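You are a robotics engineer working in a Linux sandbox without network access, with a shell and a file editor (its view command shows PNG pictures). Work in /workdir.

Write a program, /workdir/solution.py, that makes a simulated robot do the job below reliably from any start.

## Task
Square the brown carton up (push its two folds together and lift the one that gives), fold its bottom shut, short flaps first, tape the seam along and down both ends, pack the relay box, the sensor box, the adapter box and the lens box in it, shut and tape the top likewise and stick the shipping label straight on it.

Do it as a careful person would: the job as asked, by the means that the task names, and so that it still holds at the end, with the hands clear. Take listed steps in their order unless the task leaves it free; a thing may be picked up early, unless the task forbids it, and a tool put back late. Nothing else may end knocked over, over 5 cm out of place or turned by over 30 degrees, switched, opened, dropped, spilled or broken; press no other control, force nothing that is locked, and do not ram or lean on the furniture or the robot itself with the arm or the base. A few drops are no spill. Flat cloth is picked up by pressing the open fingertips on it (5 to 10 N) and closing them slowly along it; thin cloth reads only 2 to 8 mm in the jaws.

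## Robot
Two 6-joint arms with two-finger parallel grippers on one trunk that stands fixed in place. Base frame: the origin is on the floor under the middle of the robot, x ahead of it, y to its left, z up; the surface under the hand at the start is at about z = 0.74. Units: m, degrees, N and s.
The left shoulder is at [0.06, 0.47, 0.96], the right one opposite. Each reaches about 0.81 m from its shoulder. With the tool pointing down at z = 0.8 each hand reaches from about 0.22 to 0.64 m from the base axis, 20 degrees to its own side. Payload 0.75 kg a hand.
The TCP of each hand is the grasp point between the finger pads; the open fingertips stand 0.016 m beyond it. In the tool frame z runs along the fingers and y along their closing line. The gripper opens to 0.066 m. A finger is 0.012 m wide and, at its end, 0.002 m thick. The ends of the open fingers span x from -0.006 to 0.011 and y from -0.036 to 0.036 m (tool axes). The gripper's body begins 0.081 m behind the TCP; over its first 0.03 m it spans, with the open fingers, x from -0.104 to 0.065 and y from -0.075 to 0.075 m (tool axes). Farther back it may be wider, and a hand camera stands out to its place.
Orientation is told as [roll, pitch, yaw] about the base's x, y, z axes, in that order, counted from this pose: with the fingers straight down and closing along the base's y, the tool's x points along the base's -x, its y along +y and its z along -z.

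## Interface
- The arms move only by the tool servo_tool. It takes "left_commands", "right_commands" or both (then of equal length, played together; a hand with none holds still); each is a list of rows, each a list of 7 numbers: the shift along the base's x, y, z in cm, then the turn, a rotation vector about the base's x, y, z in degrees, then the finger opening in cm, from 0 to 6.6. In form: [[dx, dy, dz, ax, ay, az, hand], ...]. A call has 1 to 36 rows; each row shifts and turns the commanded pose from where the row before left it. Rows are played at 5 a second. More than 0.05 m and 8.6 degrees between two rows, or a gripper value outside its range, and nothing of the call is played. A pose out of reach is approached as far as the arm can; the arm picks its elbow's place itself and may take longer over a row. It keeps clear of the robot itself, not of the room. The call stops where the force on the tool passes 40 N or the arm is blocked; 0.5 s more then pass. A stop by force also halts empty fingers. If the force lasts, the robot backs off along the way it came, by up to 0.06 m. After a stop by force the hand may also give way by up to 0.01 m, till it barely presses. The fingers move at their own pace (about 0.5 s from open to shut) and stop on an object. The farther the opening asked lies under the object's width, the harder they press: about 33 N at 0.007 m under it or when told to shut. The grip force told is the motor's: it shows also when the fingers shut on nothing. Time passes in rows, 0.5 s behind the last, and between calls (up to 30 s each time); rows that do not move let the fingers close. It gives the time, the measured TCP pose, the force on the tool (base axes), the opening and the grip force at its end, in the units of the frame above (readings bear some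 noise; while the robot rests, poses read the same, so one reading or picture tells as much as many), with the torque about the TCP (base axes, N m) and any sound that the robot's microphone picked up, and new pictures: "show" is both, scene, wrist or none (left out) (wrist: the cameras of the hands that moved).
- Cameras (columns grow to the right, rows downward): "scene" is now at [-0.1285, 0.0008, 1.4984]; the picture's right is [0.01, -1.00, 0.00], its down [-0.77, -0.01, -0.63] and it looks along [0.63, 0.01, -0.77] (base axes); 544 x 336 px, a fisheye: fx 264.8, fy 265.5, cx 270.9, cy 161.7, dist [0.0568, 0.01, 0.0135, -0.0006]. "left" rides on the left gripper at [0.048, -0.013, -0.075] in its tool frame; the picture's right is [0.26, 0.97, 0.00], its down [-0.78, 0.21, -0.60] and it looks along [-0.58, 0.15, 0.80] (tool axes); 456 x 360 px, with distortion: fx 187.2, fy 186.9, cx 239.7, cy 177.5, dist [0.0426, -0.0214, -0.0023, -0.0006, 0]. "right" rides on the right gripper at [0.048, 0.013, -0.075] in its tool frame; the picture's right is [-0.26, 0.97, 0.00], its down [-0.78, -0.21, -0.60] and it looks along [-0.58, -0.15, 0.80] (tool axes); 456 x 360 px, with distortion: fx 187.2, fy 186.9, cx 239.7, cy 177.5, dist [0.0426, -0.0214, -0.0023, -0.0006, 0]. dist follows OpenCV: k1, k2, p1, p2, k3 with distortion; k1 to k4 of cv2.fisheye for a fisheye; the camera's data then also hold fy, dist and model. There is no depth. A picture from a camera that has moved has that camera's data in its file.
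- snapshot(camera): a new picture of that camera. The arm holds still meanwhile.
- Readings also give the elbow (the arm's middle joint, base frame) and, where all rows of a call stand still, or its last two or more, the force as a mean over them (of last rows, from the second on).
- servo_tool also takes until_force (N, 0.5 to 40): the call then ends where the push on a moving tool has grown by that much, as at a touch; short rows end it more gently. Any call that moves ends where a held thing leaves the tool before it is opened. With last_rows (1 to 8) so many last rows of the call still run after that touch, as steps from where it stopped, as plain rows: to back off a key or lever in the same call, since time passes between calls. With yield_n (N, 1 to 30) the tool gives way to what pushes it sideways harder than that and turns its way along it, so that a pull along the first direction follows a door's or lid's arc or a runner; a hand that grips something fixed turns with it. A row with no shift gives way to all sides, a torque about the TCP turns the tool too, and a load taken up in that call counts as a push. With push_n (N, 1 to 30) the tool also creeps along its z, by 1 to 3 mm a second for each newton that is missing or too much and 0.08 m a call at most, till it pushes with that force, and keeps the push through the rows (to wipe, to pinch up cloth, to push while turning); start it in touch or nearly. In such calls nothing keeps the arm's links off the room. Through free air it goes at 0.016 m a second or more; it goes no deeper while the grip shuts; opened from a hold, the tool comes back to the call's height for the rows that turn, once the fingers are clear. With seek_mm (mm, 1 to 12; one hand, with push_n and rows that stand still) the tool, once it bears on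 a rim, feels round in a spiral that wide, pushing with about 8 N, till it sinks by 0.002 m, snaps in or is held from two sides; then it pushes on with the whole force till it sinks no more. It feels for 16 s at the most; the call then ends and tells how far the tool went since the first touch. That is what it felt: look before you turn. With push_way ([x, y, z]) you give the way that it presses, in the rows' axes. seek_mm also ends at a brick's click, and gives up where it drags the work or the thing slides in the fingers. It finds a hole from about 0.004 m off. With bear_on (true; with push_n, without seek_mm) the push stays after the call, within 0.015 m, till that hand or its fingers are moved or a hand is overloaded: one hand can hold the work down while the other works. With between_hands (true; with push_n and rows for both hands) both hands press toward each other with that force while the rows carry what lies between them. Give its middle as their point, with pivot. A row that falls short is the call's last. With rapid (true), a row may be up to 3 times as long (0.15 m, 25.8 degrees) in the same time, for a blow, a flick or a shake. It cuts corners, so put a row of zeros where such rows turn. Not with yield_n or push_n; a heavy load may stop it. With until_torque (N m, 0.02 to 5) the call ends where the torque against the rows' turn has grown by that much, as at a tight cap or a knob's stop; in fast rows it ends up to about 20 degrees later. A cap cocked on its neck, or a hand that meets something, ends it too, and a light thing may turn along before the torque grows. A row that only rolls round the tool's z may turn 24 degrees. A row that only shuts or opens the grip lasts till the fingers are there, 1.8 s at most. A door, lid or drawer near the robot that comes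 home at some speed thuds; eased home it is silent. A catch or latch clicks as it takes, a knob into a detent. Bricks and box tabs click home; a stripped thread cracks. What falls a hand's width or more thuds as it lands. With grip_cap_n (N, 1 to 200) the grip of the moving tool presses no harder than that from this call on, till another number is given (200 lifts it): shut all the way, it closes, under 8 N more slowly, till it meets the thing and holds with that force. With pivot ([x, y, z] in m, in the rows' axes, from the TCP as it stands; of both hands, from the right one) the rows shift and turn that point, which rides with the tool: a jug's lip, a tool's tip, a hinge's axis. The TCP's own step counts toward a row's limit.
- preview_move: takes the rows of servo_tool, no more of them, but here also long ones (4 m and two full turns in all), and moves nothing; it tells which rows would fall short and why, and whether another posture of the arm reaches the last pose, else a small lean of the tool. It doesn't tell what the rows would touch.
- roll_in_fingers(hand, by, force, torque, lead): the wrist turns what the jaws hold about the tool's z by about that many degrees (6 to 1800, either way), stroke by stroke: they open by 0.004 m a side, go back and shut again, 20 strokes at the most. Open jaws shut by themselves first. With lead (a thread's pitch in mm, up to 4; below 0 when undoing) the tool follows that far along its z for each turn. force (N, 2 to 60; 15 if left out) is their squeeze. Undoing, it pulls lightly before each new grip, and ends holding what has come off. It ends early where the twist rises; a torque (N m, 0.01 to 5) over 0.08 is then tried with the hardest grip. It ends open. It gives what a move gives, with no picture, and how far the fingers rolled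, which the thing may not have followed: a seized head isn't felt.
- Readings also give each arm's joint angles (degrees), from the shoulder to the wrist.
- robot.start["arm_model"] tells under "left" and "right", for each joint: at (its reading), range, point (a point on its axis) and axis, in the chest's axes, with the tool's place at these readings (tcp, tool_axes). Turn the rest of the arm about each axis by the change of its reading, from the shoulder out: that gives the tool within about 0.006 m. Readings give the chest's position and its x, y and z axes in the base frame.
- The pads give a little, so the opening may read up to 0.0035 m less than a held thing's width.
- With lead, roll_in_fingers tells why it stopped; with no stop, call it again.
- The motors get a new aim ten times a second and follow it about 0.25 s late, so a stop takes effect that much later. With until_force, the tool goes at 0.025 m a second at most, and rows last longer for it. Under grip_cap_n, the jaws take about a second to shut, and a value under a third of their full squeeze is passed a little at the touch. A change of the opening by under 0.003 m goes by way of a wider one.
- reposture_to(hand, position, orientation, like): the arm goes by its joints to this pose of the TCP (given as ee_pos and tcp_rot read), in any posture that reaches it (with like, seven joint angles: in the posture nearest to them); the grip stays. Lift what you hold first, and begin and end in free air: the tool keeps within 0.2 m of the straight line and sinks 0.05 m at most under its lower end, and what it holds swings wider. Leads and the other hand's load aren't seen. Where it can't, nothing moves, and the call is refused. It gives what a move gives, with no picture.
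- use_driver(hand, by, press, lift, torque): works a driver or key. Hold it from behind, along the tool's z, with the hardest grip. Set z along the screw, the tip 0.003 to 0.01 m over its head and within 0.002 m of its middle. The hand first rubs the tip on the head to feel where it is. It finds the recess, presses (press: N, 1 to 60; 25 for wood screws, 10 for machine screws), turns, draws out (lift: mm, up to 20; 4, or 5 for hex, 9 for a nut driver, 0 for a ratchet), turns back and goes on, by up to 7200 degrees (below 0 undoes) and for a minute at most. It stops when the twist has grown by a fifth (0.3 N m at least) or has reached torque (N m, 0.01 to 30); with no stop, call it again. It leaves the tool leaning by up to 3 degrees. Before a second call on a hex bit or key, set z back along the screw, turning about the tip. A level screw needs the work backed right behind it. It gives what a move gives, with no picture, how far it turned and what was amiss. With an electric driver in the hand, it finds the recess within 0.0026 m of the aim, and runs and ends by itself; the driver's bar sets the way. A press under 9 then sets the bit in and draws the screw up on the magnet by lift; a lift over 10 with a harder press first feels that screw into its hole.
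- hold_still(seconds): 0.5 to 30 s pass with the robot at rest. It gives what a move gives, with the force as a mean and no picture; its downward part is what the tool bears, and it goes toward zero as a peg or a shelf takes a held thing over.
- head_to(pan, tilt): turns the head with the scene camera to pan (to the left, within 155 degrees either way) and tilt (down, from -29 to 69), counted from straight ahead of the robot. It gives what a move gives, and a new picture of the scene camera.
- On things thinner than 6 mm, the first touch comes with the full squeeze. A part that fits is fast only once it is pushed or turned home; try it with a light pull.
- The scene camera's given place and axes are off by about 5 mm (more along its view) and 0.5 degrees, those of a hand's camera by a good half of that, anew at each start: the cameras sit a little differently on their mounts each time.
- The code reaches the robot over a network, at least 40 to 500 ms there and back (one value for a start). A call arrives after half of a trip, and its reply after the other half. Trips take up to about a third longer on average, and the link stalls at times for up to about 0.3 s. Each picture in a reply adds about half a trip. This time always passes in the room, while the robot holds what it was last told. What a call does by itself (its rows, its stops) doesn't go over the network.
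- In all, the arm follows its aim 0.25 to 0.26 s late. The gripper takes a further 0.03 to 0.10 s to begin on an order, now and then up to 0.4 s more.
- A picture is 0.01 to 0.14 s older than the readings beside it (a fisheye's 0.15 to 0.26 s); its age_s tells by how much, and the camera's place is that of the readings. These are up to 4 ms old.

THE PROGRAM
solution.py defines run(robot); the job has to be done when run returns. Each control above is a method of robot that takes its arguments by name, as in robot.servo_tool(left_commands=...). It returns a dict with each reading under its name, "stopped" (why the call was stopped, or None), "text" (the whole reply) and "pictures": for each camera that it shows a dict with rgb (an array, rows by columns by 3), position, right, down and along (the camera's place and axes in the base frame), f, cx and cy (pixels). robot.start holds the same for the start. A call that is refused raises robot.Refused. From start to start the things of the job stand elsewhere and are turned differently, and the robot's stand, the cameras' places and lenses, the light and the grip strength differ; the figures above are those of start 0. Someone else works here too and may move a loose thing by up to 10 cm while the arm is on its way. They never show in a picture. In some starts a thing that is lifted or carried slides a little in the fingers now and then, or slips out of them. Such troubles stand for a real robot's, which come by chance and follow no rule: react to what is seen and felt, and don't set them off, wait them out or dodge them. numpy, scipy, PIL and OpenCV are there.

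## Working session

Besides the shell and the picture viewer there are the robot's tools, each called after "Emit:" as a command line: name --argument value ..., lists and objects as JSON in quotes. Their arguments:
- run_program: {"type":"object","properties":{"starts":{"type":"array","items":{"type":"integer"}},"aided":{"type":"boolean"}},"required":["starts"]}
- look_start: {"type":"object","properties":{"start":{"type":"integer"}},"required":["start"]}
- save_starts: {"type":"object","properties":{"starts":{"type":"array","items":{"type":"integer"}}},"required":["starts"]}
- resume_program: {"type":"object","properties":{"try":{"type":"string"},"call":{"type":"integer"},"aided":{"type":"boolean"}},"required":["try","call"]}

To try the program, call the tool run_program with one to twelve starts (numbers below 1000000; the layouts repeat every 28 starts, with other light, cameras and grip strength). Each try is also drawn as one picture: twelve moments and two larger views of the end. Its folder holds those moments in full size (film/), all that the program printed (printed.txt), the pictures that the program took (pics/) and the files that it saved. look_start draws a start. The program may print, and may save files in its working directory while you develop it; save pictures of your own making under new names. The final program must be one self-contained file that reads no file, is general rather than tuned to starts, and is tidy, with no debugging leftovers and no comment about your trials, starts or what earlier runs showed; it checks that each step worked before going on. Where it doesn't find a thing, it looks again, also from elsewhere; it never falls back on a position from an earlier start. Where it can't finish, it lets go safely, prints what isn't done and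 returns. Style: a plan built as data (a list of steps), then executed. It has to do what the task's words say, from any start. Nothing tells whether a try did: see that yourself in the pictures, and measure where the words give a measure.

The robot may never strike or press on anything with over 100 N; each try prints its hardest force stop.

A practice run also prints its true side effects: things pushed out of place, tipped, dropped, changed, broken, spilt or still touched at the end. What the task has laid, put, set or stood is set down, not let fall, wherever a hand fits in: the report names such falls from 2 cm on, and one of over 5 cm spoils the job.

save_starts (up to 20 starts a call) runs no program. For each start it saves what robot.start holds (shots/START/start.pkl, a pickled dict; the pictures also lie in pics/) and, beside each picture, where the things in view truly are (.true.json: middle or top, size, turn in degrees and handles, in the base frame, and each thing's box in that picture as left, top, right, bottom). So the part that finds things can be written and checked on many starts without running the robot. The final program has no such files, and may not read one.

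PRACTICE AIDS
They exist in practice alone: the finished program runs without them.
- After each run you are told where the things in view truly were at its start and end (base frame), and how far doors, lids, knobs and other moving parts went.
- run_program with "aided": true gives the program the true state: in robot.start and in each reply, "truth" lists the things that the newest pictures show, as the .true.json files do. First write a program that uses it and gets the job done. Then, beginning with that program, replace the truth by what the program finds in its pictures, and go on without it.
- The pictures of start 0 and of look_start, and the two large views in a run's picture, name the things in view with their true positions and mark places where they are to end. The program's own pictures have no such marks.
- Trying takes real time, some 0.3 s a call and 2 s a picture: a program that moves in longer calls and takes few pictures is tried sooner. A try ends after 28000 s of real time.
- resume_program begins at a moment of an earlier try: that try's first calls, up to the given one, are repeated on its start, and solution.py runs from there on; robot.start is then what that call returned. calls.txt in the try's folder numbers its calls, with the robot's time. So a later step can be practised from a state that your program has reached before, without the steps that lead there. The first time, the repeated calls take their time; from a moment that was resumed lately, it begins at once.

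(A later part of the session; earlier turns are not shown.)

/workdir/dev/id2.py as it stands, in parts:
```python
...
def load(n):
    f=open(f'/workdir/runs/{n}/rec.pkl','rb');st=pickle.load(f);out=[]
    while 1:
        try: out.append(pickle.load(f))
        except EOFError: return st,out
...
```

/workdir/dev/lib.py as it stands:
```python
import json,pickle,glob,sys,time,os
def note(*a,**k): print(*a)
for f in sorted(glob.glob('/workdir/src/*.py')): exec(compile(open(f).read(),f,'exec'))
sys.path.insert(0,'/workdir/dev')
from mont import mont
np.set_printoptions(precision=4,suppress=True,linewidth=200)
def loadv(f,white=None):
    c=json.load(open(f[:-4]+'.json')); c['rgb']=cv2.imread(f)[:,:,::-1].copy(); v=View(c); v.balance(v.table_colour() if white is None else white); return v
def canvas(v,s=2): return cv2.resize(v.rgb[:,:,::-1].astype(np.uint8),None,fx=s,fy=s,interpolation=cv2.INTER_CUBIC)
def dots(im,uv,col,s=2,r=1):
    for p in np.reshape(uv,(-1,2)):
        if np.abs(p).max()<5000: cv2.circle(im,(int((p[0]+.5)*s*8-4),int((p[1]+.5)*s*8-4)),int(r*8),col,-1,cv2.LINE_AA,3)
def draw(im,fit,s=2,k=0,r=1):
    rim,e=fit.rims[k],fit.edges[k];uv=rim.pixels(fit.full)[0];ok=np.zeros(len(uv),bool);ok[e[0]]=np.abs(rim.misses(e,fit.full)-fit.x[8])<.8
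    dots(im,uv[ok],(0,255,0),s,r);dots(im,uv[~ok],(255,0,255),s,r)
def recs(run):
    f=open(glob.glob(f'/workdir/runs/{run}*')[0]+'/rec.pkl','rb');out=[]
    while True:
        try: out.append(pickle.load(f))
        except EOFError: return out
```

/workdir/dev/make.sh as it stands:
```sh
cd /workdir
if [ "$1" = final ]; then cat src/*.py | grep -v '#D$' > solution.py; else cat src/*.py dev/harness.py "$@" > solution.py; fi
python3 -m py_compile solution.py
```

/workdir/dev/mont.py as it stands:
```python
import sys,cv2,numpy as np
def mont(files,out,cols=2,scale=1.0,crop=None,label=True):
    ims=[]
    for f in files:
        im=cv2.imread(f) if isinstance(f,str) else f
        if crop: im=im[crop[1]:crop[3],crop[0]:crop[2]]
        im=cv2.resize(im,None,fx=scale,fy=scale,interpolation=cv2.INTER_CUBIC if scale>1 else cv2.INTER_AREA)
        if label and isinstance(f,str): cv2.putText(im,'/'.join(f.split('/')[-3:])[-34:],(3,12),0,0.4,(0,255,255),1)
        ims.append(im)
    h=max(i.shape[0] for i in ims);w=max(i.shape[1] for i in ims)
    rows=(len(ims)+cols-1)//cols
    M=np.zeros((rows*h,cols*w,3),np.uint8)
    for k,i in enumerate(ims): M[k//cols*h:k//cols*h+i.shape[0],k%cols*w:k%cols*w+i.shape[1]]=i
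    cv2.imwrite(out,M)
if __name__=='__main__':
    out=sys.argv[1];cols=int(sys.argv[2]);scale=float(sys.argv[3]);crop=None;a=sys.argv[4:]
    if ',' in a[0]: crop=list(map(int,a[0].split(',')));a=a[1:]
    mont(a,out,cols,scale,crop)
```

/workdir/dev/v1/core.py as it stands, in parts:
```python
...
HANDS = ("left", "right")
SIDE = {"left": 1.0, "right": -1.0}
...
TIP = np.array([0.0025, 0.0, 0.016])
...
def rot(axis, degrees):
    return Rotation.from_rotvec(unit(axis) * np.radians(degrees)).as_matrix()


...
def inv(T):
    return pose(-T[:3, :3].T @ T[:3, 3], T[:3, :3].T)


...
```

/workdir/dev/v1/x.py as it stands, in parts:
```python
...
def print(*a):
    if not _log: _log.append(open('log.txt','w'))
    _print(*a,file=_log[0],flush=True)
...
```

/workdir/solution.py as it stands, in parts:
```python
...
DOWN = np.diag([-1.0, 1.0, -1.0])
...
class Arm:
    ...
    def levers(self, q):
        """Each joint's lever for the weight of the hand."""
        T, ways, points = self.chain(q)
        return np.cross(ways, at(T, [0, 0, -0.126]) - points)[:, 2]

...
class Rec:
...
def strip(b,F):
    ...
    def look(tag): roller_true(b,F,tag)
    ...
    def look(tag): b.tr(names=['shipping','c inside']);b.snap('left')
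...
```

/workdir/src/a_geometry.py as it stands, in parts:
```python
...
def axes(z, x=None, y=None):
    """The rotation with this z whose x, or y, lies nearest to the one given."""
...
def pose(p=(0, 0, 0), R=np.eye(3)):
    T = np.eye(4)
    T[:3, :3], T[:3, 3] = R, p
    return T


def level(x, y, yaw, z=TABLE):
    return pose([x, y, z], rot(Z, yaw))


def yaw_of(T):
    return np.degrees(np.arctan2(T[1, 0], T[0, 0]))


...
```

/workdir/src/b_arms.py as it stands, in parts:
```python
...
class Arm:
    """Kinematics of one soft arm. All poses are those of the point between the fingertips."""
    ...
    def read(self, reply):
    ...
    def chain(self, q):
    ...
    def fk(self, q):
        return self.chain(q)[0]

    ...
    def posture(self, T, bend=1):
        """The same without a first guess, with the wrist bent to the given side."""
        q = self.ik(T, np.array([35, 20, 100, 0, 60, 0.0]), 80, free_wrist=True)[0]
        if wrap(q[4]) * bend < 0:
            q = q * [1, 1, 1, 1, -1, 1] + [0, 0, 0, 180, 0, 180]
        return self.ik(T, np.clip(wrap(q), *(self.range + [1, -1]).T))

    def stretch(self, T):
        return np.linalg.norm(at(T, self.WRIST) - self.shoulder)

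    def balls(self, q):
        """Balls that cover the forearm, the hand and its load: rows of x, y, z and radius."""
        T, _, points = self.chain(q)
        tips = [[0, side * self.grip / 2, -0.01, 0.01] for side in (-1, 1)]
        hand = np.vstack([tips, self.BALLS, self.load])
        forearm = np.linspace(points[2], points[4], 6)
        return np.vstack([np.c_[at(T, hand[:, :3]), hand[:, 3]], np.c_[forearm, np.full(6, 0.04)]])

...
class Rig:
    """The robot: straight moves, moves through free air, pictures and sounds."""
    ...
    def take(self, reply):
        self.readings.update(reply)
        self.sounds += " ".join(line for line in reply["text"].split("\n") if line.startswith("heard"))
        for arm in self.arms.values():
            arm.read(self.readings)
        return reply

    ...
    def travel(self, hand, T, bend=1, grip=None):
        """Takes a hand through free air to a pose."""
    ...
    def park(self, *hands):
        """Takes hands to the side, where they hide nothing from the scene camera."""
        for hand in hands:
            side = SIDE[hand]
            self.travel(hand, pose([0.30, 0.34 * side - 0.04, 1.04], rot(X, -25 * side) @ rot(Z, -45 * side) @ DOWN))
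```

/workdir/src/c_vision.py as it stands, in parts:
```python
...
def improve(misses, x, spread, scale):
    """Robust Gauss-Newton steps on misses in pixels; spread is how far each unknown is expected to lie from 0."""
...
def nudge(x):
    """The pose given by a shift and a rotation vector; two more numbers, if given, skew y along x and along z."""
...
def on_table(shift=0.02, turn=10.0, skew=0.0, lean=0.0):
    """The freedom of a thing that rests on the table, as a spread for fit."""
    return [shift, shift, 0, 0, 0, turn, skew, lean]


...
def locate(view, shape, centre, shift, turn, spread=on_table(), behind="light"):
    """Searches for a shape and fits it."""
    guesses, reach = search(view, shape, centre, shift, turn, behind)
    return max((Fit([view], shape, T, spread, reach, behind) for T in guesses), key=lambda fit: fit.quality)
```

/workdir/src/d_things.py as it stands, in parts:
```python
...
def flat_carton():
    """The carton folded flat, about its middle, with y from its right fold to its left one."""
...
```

View /workdir/view/a.png

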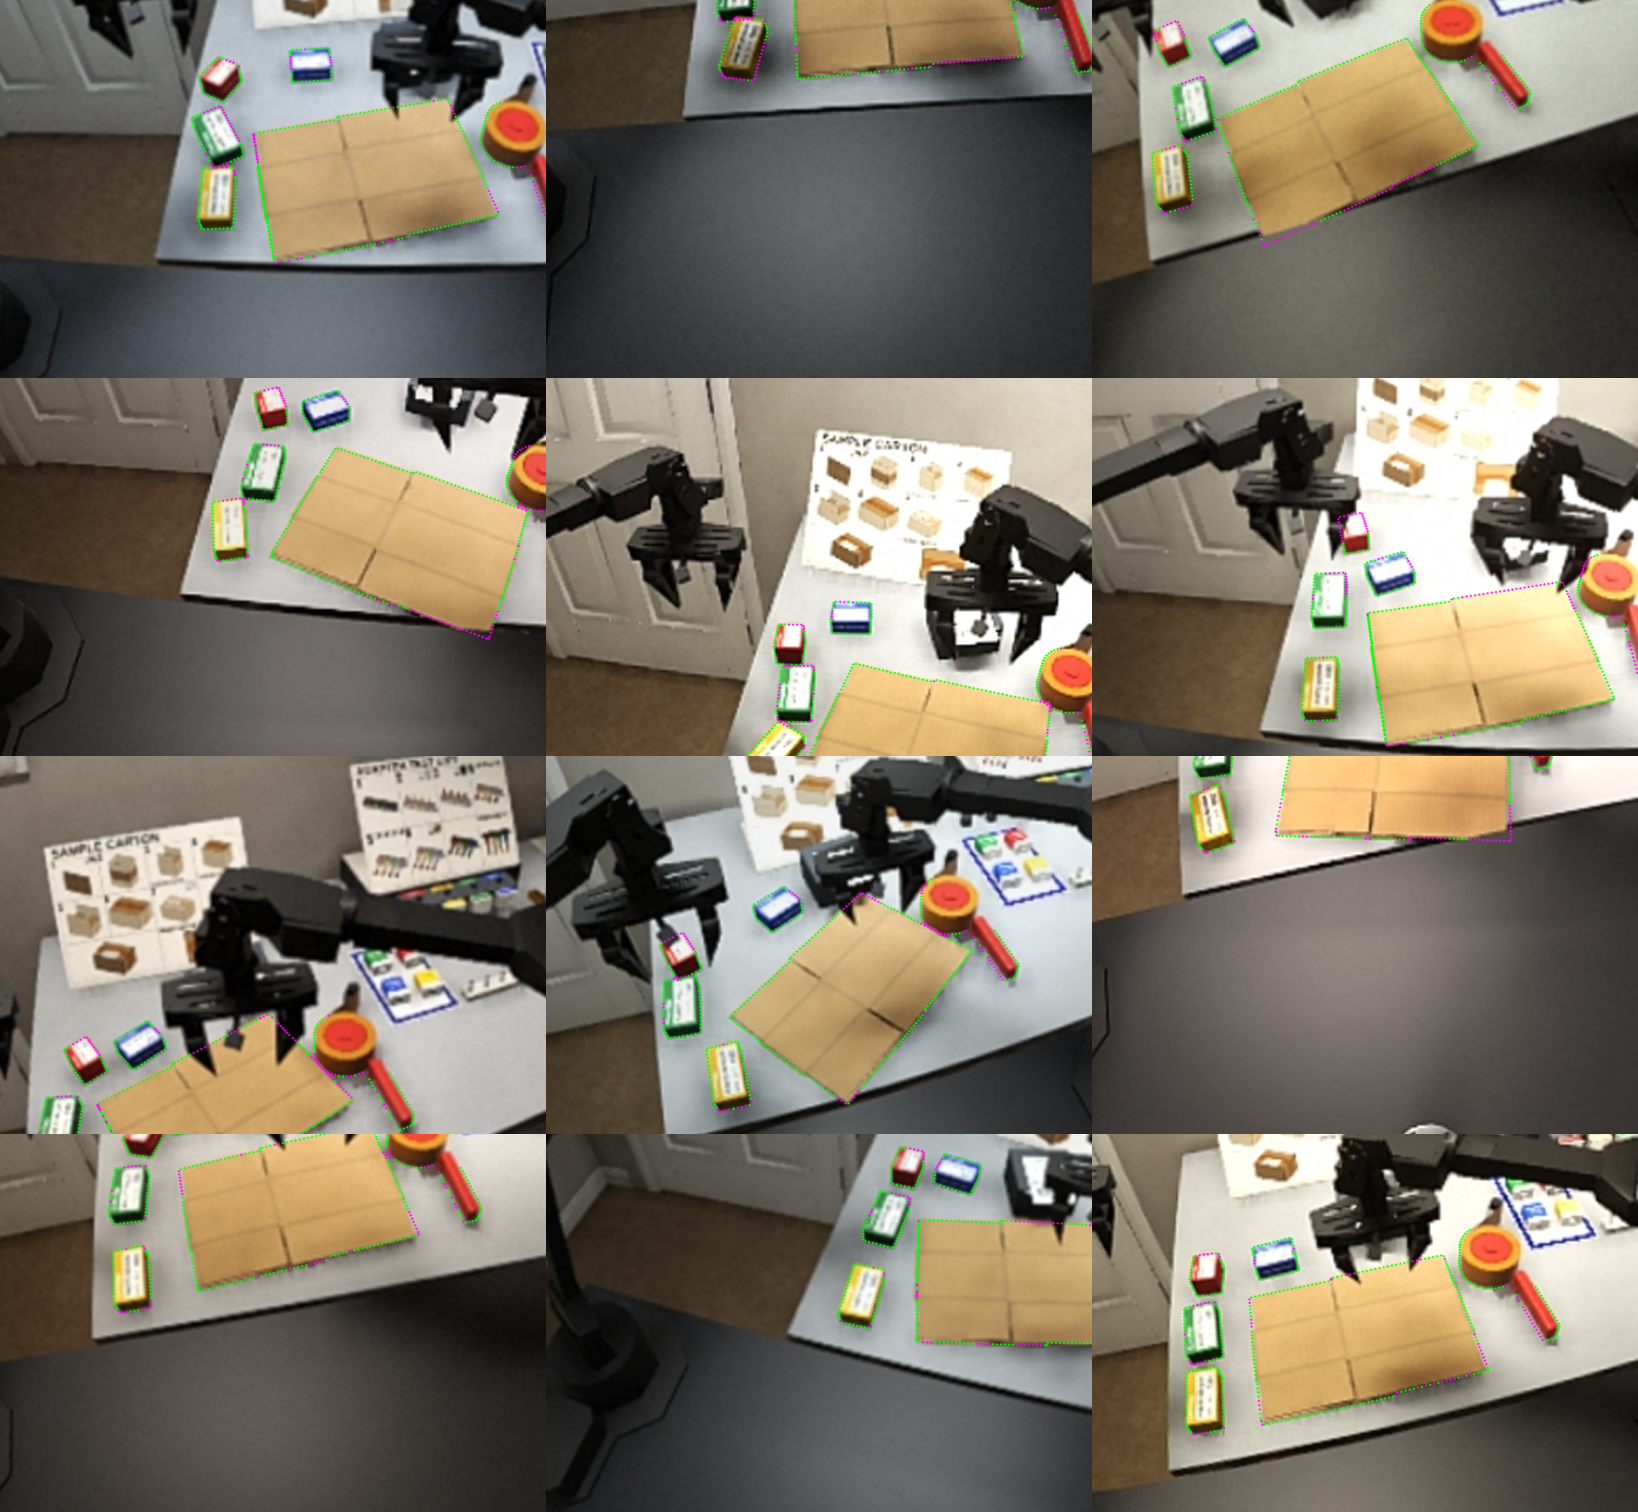

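```bash
cd /workdir; cat > src/e_survey.py <<'E'
# ---------------------------------------------------------------- finding things

def eye_pose(hand, eye, target, roll):
    """The pose in which a hand's camera is at the eye and sees the target beside the fingers."""
    R = axes(np.subtract(target, eye), x=-X) @ rot(Z, roll) @ rot(Y, 25)
    return pose(eye - R @ (np.array([0.048, -0.013 * SIDE[hand], -0.075]) - TIP), R)


E
cat > dev/t2.py <<'E'
exec(open('/workdir/dev/lib.py').read())
st=pickle.load(open('shots/22/start.pkl','rb'));rng=np.random.default_rng(0)
TASK={'left':[[36,40,97,47,32,-92],[34,37,106,96,47,-136],[39,34,126,137,75,-77],[56,35,68,1,74,65],[32,29,111,124,64,32],[47,15,105,45,31,-66],[35,25,78,33,59,-146],[65,19,101,-6,34,-12],[39,20,121,88,32,57],[20,30,90,0,60,100]],
'right':[[26,29,110,29,37,-86],[44,31,78,8,62,-49],[19,31,120,92,54,-146],[15,38,114,95,87,-62],[46,25,85,3,67,34],[21,26,117,-3,33,-161],[82,-1,83,-39,108,113],[33,4,92,1,44,11],[28,23,115,71,46,58],[40,40,96,28,-44,-101],[10,-10,120,50,50,-20]]}
for h in HANDS:
    A=Arm(h,st);s=SIDE[h];C=[]
    def jac(q,p):
        T,w,P=A.chain(q);return np.radians(np.vstack([np.cross(w,p-P).T,w.T])),T
    while len(C)<250:
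        e=np.array([rng.choice([-.2,-.15,-.1,-.05,0,.05,.1,.15]),s*rng.choice([-.1,-.05,0,.05,.1,.15,.2,.25]),rng.choice([.2,.24,.28])]);r=rng.choice(np.arange(-180,180,30))
        if np.linalg.norm(e)>.33: continue
        ok=True
        for c in((.34,-.09),(.43,-.09),(.34,-.02),(.43,-.02),(.38,-.05)):
            c=np.r_[c,TABLE];T=eye_pose(h,c+e,c,r);q,m=A.posture(T);B=A.balls(q)
            if m>.001 or abs(q[5])>165 or abs(q[3])>150 or not 15<q[4]<118 or A.stretch(T)>.595 or (B[:,2]-B[:,3]).min()<.83: ok=False;break
        if not ok: continue
        J,T=jac(q,c+e);R=T[:3,:3];M=np.zeros((6,6));M[:3,:3]=R;M[3:,3:]=np.radians(R)
        G=np.zeros((6,3));G[0,0]=G[1,1]=-1;G[:3,2]=-np.radians(np.cross(Z,e));G[5,2]=-np.radians(1)
        J=np.c_[J,M,G]/np.r_[[.001]*3,[np.radians(.2)]*3][:,None];C.append((e,r,q,J.T@J))
    P0=np.diag(1/np.r_[[2.5]*6,[.003]*3,[.3]*3,.01,.01,.7]**2)
    TJ=[jac(np.array(q,float),A.fk(np.array(q,float))[:3,3])[0][:3] for q in TASK[h]]
    def cost(I): S=np.linalg.inv(P0+sum(C[i][3] for i in I))[:6,:6];return np.sqrt(np.mean([np.trace(J@S@J.T) for J in TJ]))*1000
    I=list(range(7))
    for it in range(3):
        for k in range(7): I[k]=min(range(len(C)),key=lambda i:cost(I[:k]+[i]+I[k+1:])+(i in I[:k]+I[k+1:]))
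    I=min(itertools.permutations(I),key=lambda p:sum(np.abs(a-b).max() for a,b in zip([np.array([35,0,90,0,70,0])]+[C[i][2] for i in p],[C[i][2] for i in p]+[np.array([35,0,90,0,70,0])])))
    print(h,cost(I))
    for i in I: print((*C[i][0].round(2).tolist(),int(C[i][1])),C[i][2].round())
E
time python3 dev/t2.py
```

```text
left 5.027405745155228
(-0.2, 0.0, 0.24, -180) [ 91.  48.  68. -66.  81. -66.]
(-0.2, 0.15, 0.2, -180) [ 92.  28. 115. -88.  65.  -0.]
(-0.2, -0.05, 0.2, -60) [ 81.  38.  73. -32.  58. 143.]
(0.15, 0.2, 0.2, -150) [ 25.  37.  86.  69.  59. 136.]
(0.15, 0.2, 0.2, -150) [ 25.  37.  86.  69.  59. 136.]
(-0.15, 0.2, 0.2, -30) [ 45.  13. 137. 120.  37. -36.]
(0.05, 0.25, 0.2, 30) [ 26.  44.  69.  44.  86. -30.]
right 4.7635839383755965
(0.1, -0.2, 0.24, 30) [ 14.  49.  66.  53. 103.  25.]
(0.05, -0.25, 0.2, 150) [ 12.  16. 131.  98.  55.  89.]
(0.05, -0.25, 0.2, 150) [ 12.  16. 131.  98.  55.  89.]
(-0.2, 0.1, 0.2, 30) [ 77.  41.  63. -22.  85. 102.]
(-0.2, -0.1, 0.2, -150) [ 90.  23. 117. -71.  68.   8.]
(-0.2, 0.1, 0.24, 150) [  91.   38.   81.  -61.   75. -111.]
(0.1, -0.2, 0.24, -90) [ 28.  36.  65.  19.  87. -75.]
real	0m24.915s
user	0m24.987s
sys	0m0.055s
```

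```bash
cd /workdir; sed -i 's/,.01,.01,.7\]/,.002,.002,.2]/; s/or abs(q\[3\])>150/or not -50<q[3]<140/; s/(i in I\[:k\]+I\[k+1:\])/(min(np.abs(C[i][2]-C[j][2]).max() for j in I[:k]+I[k+1:])<30)/' dev/t2.py; python3 dev/t2.py
```

```text
left 1.573609300431307
(-0.15, -0.05, 0.28, -120) [  82.   35.   71.  -42.   58. -150.]
(-0.15, 0.2, 0.2, -30) [ 45.  13. 137. 120.  37. -36.]
(0.05, 0.25, 0.2, 0) [ 23.  46.  73.  54.  89. -10.]
(0.05, 0.25, 0.2, -150) [ 29.  21. 123. 111.  45.  91.]
(0.15, 0.15, 0.2, -120) [ 27.  47.  71.  67.  70. 118.]
(-0.2, -0.05, 0.2, -60) [ 81.  38.  73. -32.  58. 143.]
(-0.2, 0.1, 0.24, 90) [ 81.  30.  80. -36.  76.  17.]
right 1.5093798583717992
(-0.2, -0.0, 0.2, -60) [ 79.  37.  75. -34.  87.  36.]
(-0.2, 0.1, 0.2, 30) [ 77.  41.  63. -22.  85. 102.]
(0.15, -0.2, 0.2, 120) [11. 40. 90. 70. 79. 96.]
(0.0, -0.25, 0.2, -180) [ 25.   4. 142. 118.  31. 108.]
(-0.05, -0.25, 0.2, 30) [  9.  24. 124.  71.  72. -19.]
(-0.1, 0.1, 0.24, 150) [  79.   40.   72.  -45.   71. -127.]
(0.05, -0.25, 0.2, 0) [ 12.  41.  83.  49.  93. -19.]
```

```bash
cd /workdir; cat > src/e_survey.py <<'E'
# ---------------------------------------------------------------- finding things

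# Places for a hand's camera, from the middle of the flat carton, and its roll there.
VIEWPOINTS = {
    "left": [(-0.15, -0.05, 0.28, -120), (-0.15, 0.2, 0.2, -30), (0.05, 0.25, 0.2, 0), (0.05, 0.25, 0.2, -150),
             (0.15, 0.15, 0.2, -120), (-0.2, -0.05, 0.2, -60), (-0.2, 0.1, 0.24, 90)],
    "right": [(-0.2, 0.0, 0.2, -60), (-0.2, 0.1, 0.2, 30), (0.15, -0.2, 0.2, 120), (0.0, -0.25, 0.2, 180),
              (-0.05, -0.25, 0.2, 30), (-0.1, 0.1, 0.24, 150), (0.05, -0.25, 0.2, 0)]}


def eye_pose(hand, eye, target, roll):
    """The pose in which a hand's camera is at the eye and sees the target beside the fingers."""
    R = axes(np.subtract(target, eye), x=-X) @ rot(Z, roll) @ rot(Y, 25)
    return pose(eye - R @ (np.array([0.048, -0.013 * SIDE[hand], -0.075]) - TIP), R)


def adjust(rig, shots, carton):
    """Finds the joints' offsets and the cameras' mounts that explain all pictures of the flat carton.

    Takes them over, and gives the part of the outline that they explain for the worst camera.
    """
    cameras = (*HANDS, "scene")
    spread = np.r_[[2.0] * 12, ([0.003] * 3 + [0.3] * 3) * 2, [0.006] * 3 + [0.6] * 3, on_table(0.05, 10)[:6], [0.3] * 3]
    x = np.zeros(len(spread))

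    def camera_pose(camera, q, view, x):
        k = cameras.index(camera)
        moved = np.eye(4) if q is None else rig.arms[camera].fk(q + x[6 * k:6 * k + 6]) @ inv(rig.arms[camera].fk(q))
        return moved @ view.T @ nudge(x[12 + 6 * k:18 + 6 * k])

    def misses(x):
        return [rim.misses(found, carton @ nudge(x[30:36]), camera_pose(*shot, x)) - x[36 + cameras.index(shot[0])]
                for shot, rim, found in zip(shots, rims, edges)]

    rims = [Rim(flat_carton(), carton, view, 3.0 if q is None else 6.0) for _, q, view in shots]
    for reach in (32, 24, 16, 10, 6, 3, 2.5, 2):
        edges = [rim.edges(carton @ nudge(x[30:36]), reach, camera_pose(*shot, x)) for shot, rim in zip(shots, rims)]
        x = improve(lambda v: np.concatenate(misses(v)), x, spread, max(0.5, reach / 4))
    for k, camera in enumerate(cameras):
        rig.mounts[camera] = rig.mounts[camera] @ nudge(x[12 + 6 * k:18 + 6 * k])
    for k, arm in enumerate(rig.arms.values()):
        arm.offset = arm.offset + x[6 * k:6 * k + 6]
        arm.read(rig.readings)
        arm.aim = arm.aim + x[6 * k:6 * k + 6]
        arm.goal = arm.fk(arm.aim)
    good = {camera: np.mean(np.abs(np.concatenate([m for shot, m in zip(shots, misses(x)) if shot[0] == camera])) < 1.2)
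            for camera in cameras}
    note("adjust", x[:12].round(2), (x[12:30] * np.tile([1e3] * 3 + [1] * 3, 3)).round(1), x[36:].round(2), {k: round(v, 2) for k, v in good.items()}, show(carton @ nudge(x[30:36])))  #D
    adjust.last = (shots, rims, edges, misses(x), [camera_pose(*s, x) for s in shots], carton @ nudge(x[30:36]), x)  #D
    return min(good.values())


def calibrate(rig):
    rig.take(rig.robot.head_to(pan=0, tilt=50))
    rig.park(*HANDS)
    scene = rig.look("scene")
    carton = locate(scene, flat_carton(), level(0.4, -0.05, 0), 0.16, 45).T
    shots = [("scene", None, scene)]
    for hand in HANDS:
        for *eye, roll in VIEWPOINTS[hand]:
            rig.travel(hand, eye_pose(hand, carton[:3, 3] + eye, carton[:3, 3], roll), grip=0)
            view = rig.look(hand)
            shots.append((hand, rig.arms[hand].q, view))
        rig.park(hand)
    rig.look("scene")
    adjust(rig, shots, carton)


E
cat > dev/harness.py <<'E'

import json,pickle,time
np.set_printoptions(precision=4,suppress=True,linewidth=220)
_log=[];_said=set();REC=[]
def note(*a,once=0):
    n=REC[0].n if REC else 0
    if once:
        if (a[:2],n) in _said: return
        _said.add((a[:2],n))
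    if not _log: _log.append(open('log.txt','w'))
    print(f'#{n}',*a,file=_log[0],flush=True)
def show(T): return '(%.1f %.1f %.1f y%.1f)'%(*(T[:3,3]*1000),yaw_of(T))
STD=('stops so far','taken','clock','left_','right_','chest','head pan','left joints','right joints','truth')
class Rec:
    def __init__(s,robot):
        s._r=robot;s.Refused=robot.Refused;s._f=open('rec.pkl','wb');s.start=robot.start;s.n=0;s.truth={};s.clock=0;REC.append(s)
        pickle.dump(dict(s.start),s._f)
    def __getattr__(s,name):
        def call(**kw):
            r=dict(getattr(s._r,name)(**kw));s.n+=1;s.clock=r.get('clock',s.clock)
            if name=='snapshot': s.truth={t['name'].replace('brown carton','c').strip():t for t in r.get('truth',[])}
            x=[l[:150] for l in r['text'].split('\n') if l and not l.startswith(STD)]
            if x: note('  !',x)
            pickle.dump((name,kw,r),s._f);s._f.flush();return r
        return call
E
cat > dev/r1.py <<'E'
def run(robot):
    t=time.time();rig=Rig(Rec(robot));calibrate(rig);note(REC[0].truth.get('c'),REC[0].clock,time.time()-t,time.strftime('%X'))
E
cat > dev/dry.py <<'E'
"""dry run of solution.py with a perfect robot; pictures come from the start"""
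import os,sys,pickle,numpy as np
os.makedirs('/tmp/dry',exist_ok=True);os.chdir('/tmp/dry')
G={};exec(compile(open('/workdir/solution.py').read(),'/workdir/solution.py','exec'),G);globals().update(G)
RIG=[];_i=Rig.__init__
def init(s,r): RIG.append(s);_i(s,r)
Rig.__init__=init
class Fake:
    Refused=KeyError
    def __init__(s): s.start=pickle.load(open('/workdir/shots/%s/start.pkl'%(sys.argv[1:] or [22])[0],'rb'));s.t=0
    def __getattr__(s,name):
        def call(**kw):
            s.t+=.8+.2*len(kw.get('left_commands') or kw.get('right_commands') or [])+kw.get('seconds',0)
            r=dict(stopped=None,text='',pictures=s.start['pictures'],clock=s.t)
            for h,A in RIG[0].arms.items():
                q=A.aim-A.offset-A.FLEX_PER_LEVER*A.levers(A.aim);T=A.fk(q)@pose(-TIP)
                r[h+'_ee_pos']=T[:3,3];r[h+'_tcp_rot']=Rotation.from_matrix(T[:3,:3]@DOWN).as_euler('xyz',degrees=True);r[h+'_joint angles']=np.insert(q,2,0);r[h+'_finger_gap']=A.grip
            return r
        return call
try: G['run'](Fake())
finally: print(open('log.txt').read())
E
sh dev/make.sh dev/r1.py; time python3 dev/dry.py 4 2>&1 | cut -c1-200
```

```text
#36 adjust [ 0.18  0.04 -0.02  0.01 -0.07  0.03 -1.23  0.13 -0.21 -0.07 -0.04 -0.23] [-0.6 -0.4 -0.9  0.1  0.  -0.1  1.7  0.5  1.3 -0.5 -0.  -0.1  2.8  1.7 -2.6 -0.2  0.3  0.6] [-0.06 -0.17 -0.18] {'l
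#36 None 93.59999999999998 2.9194164276123047 15:07:31

real	0m3.604s
user	0m4.278s
sys	0m0.182s
```

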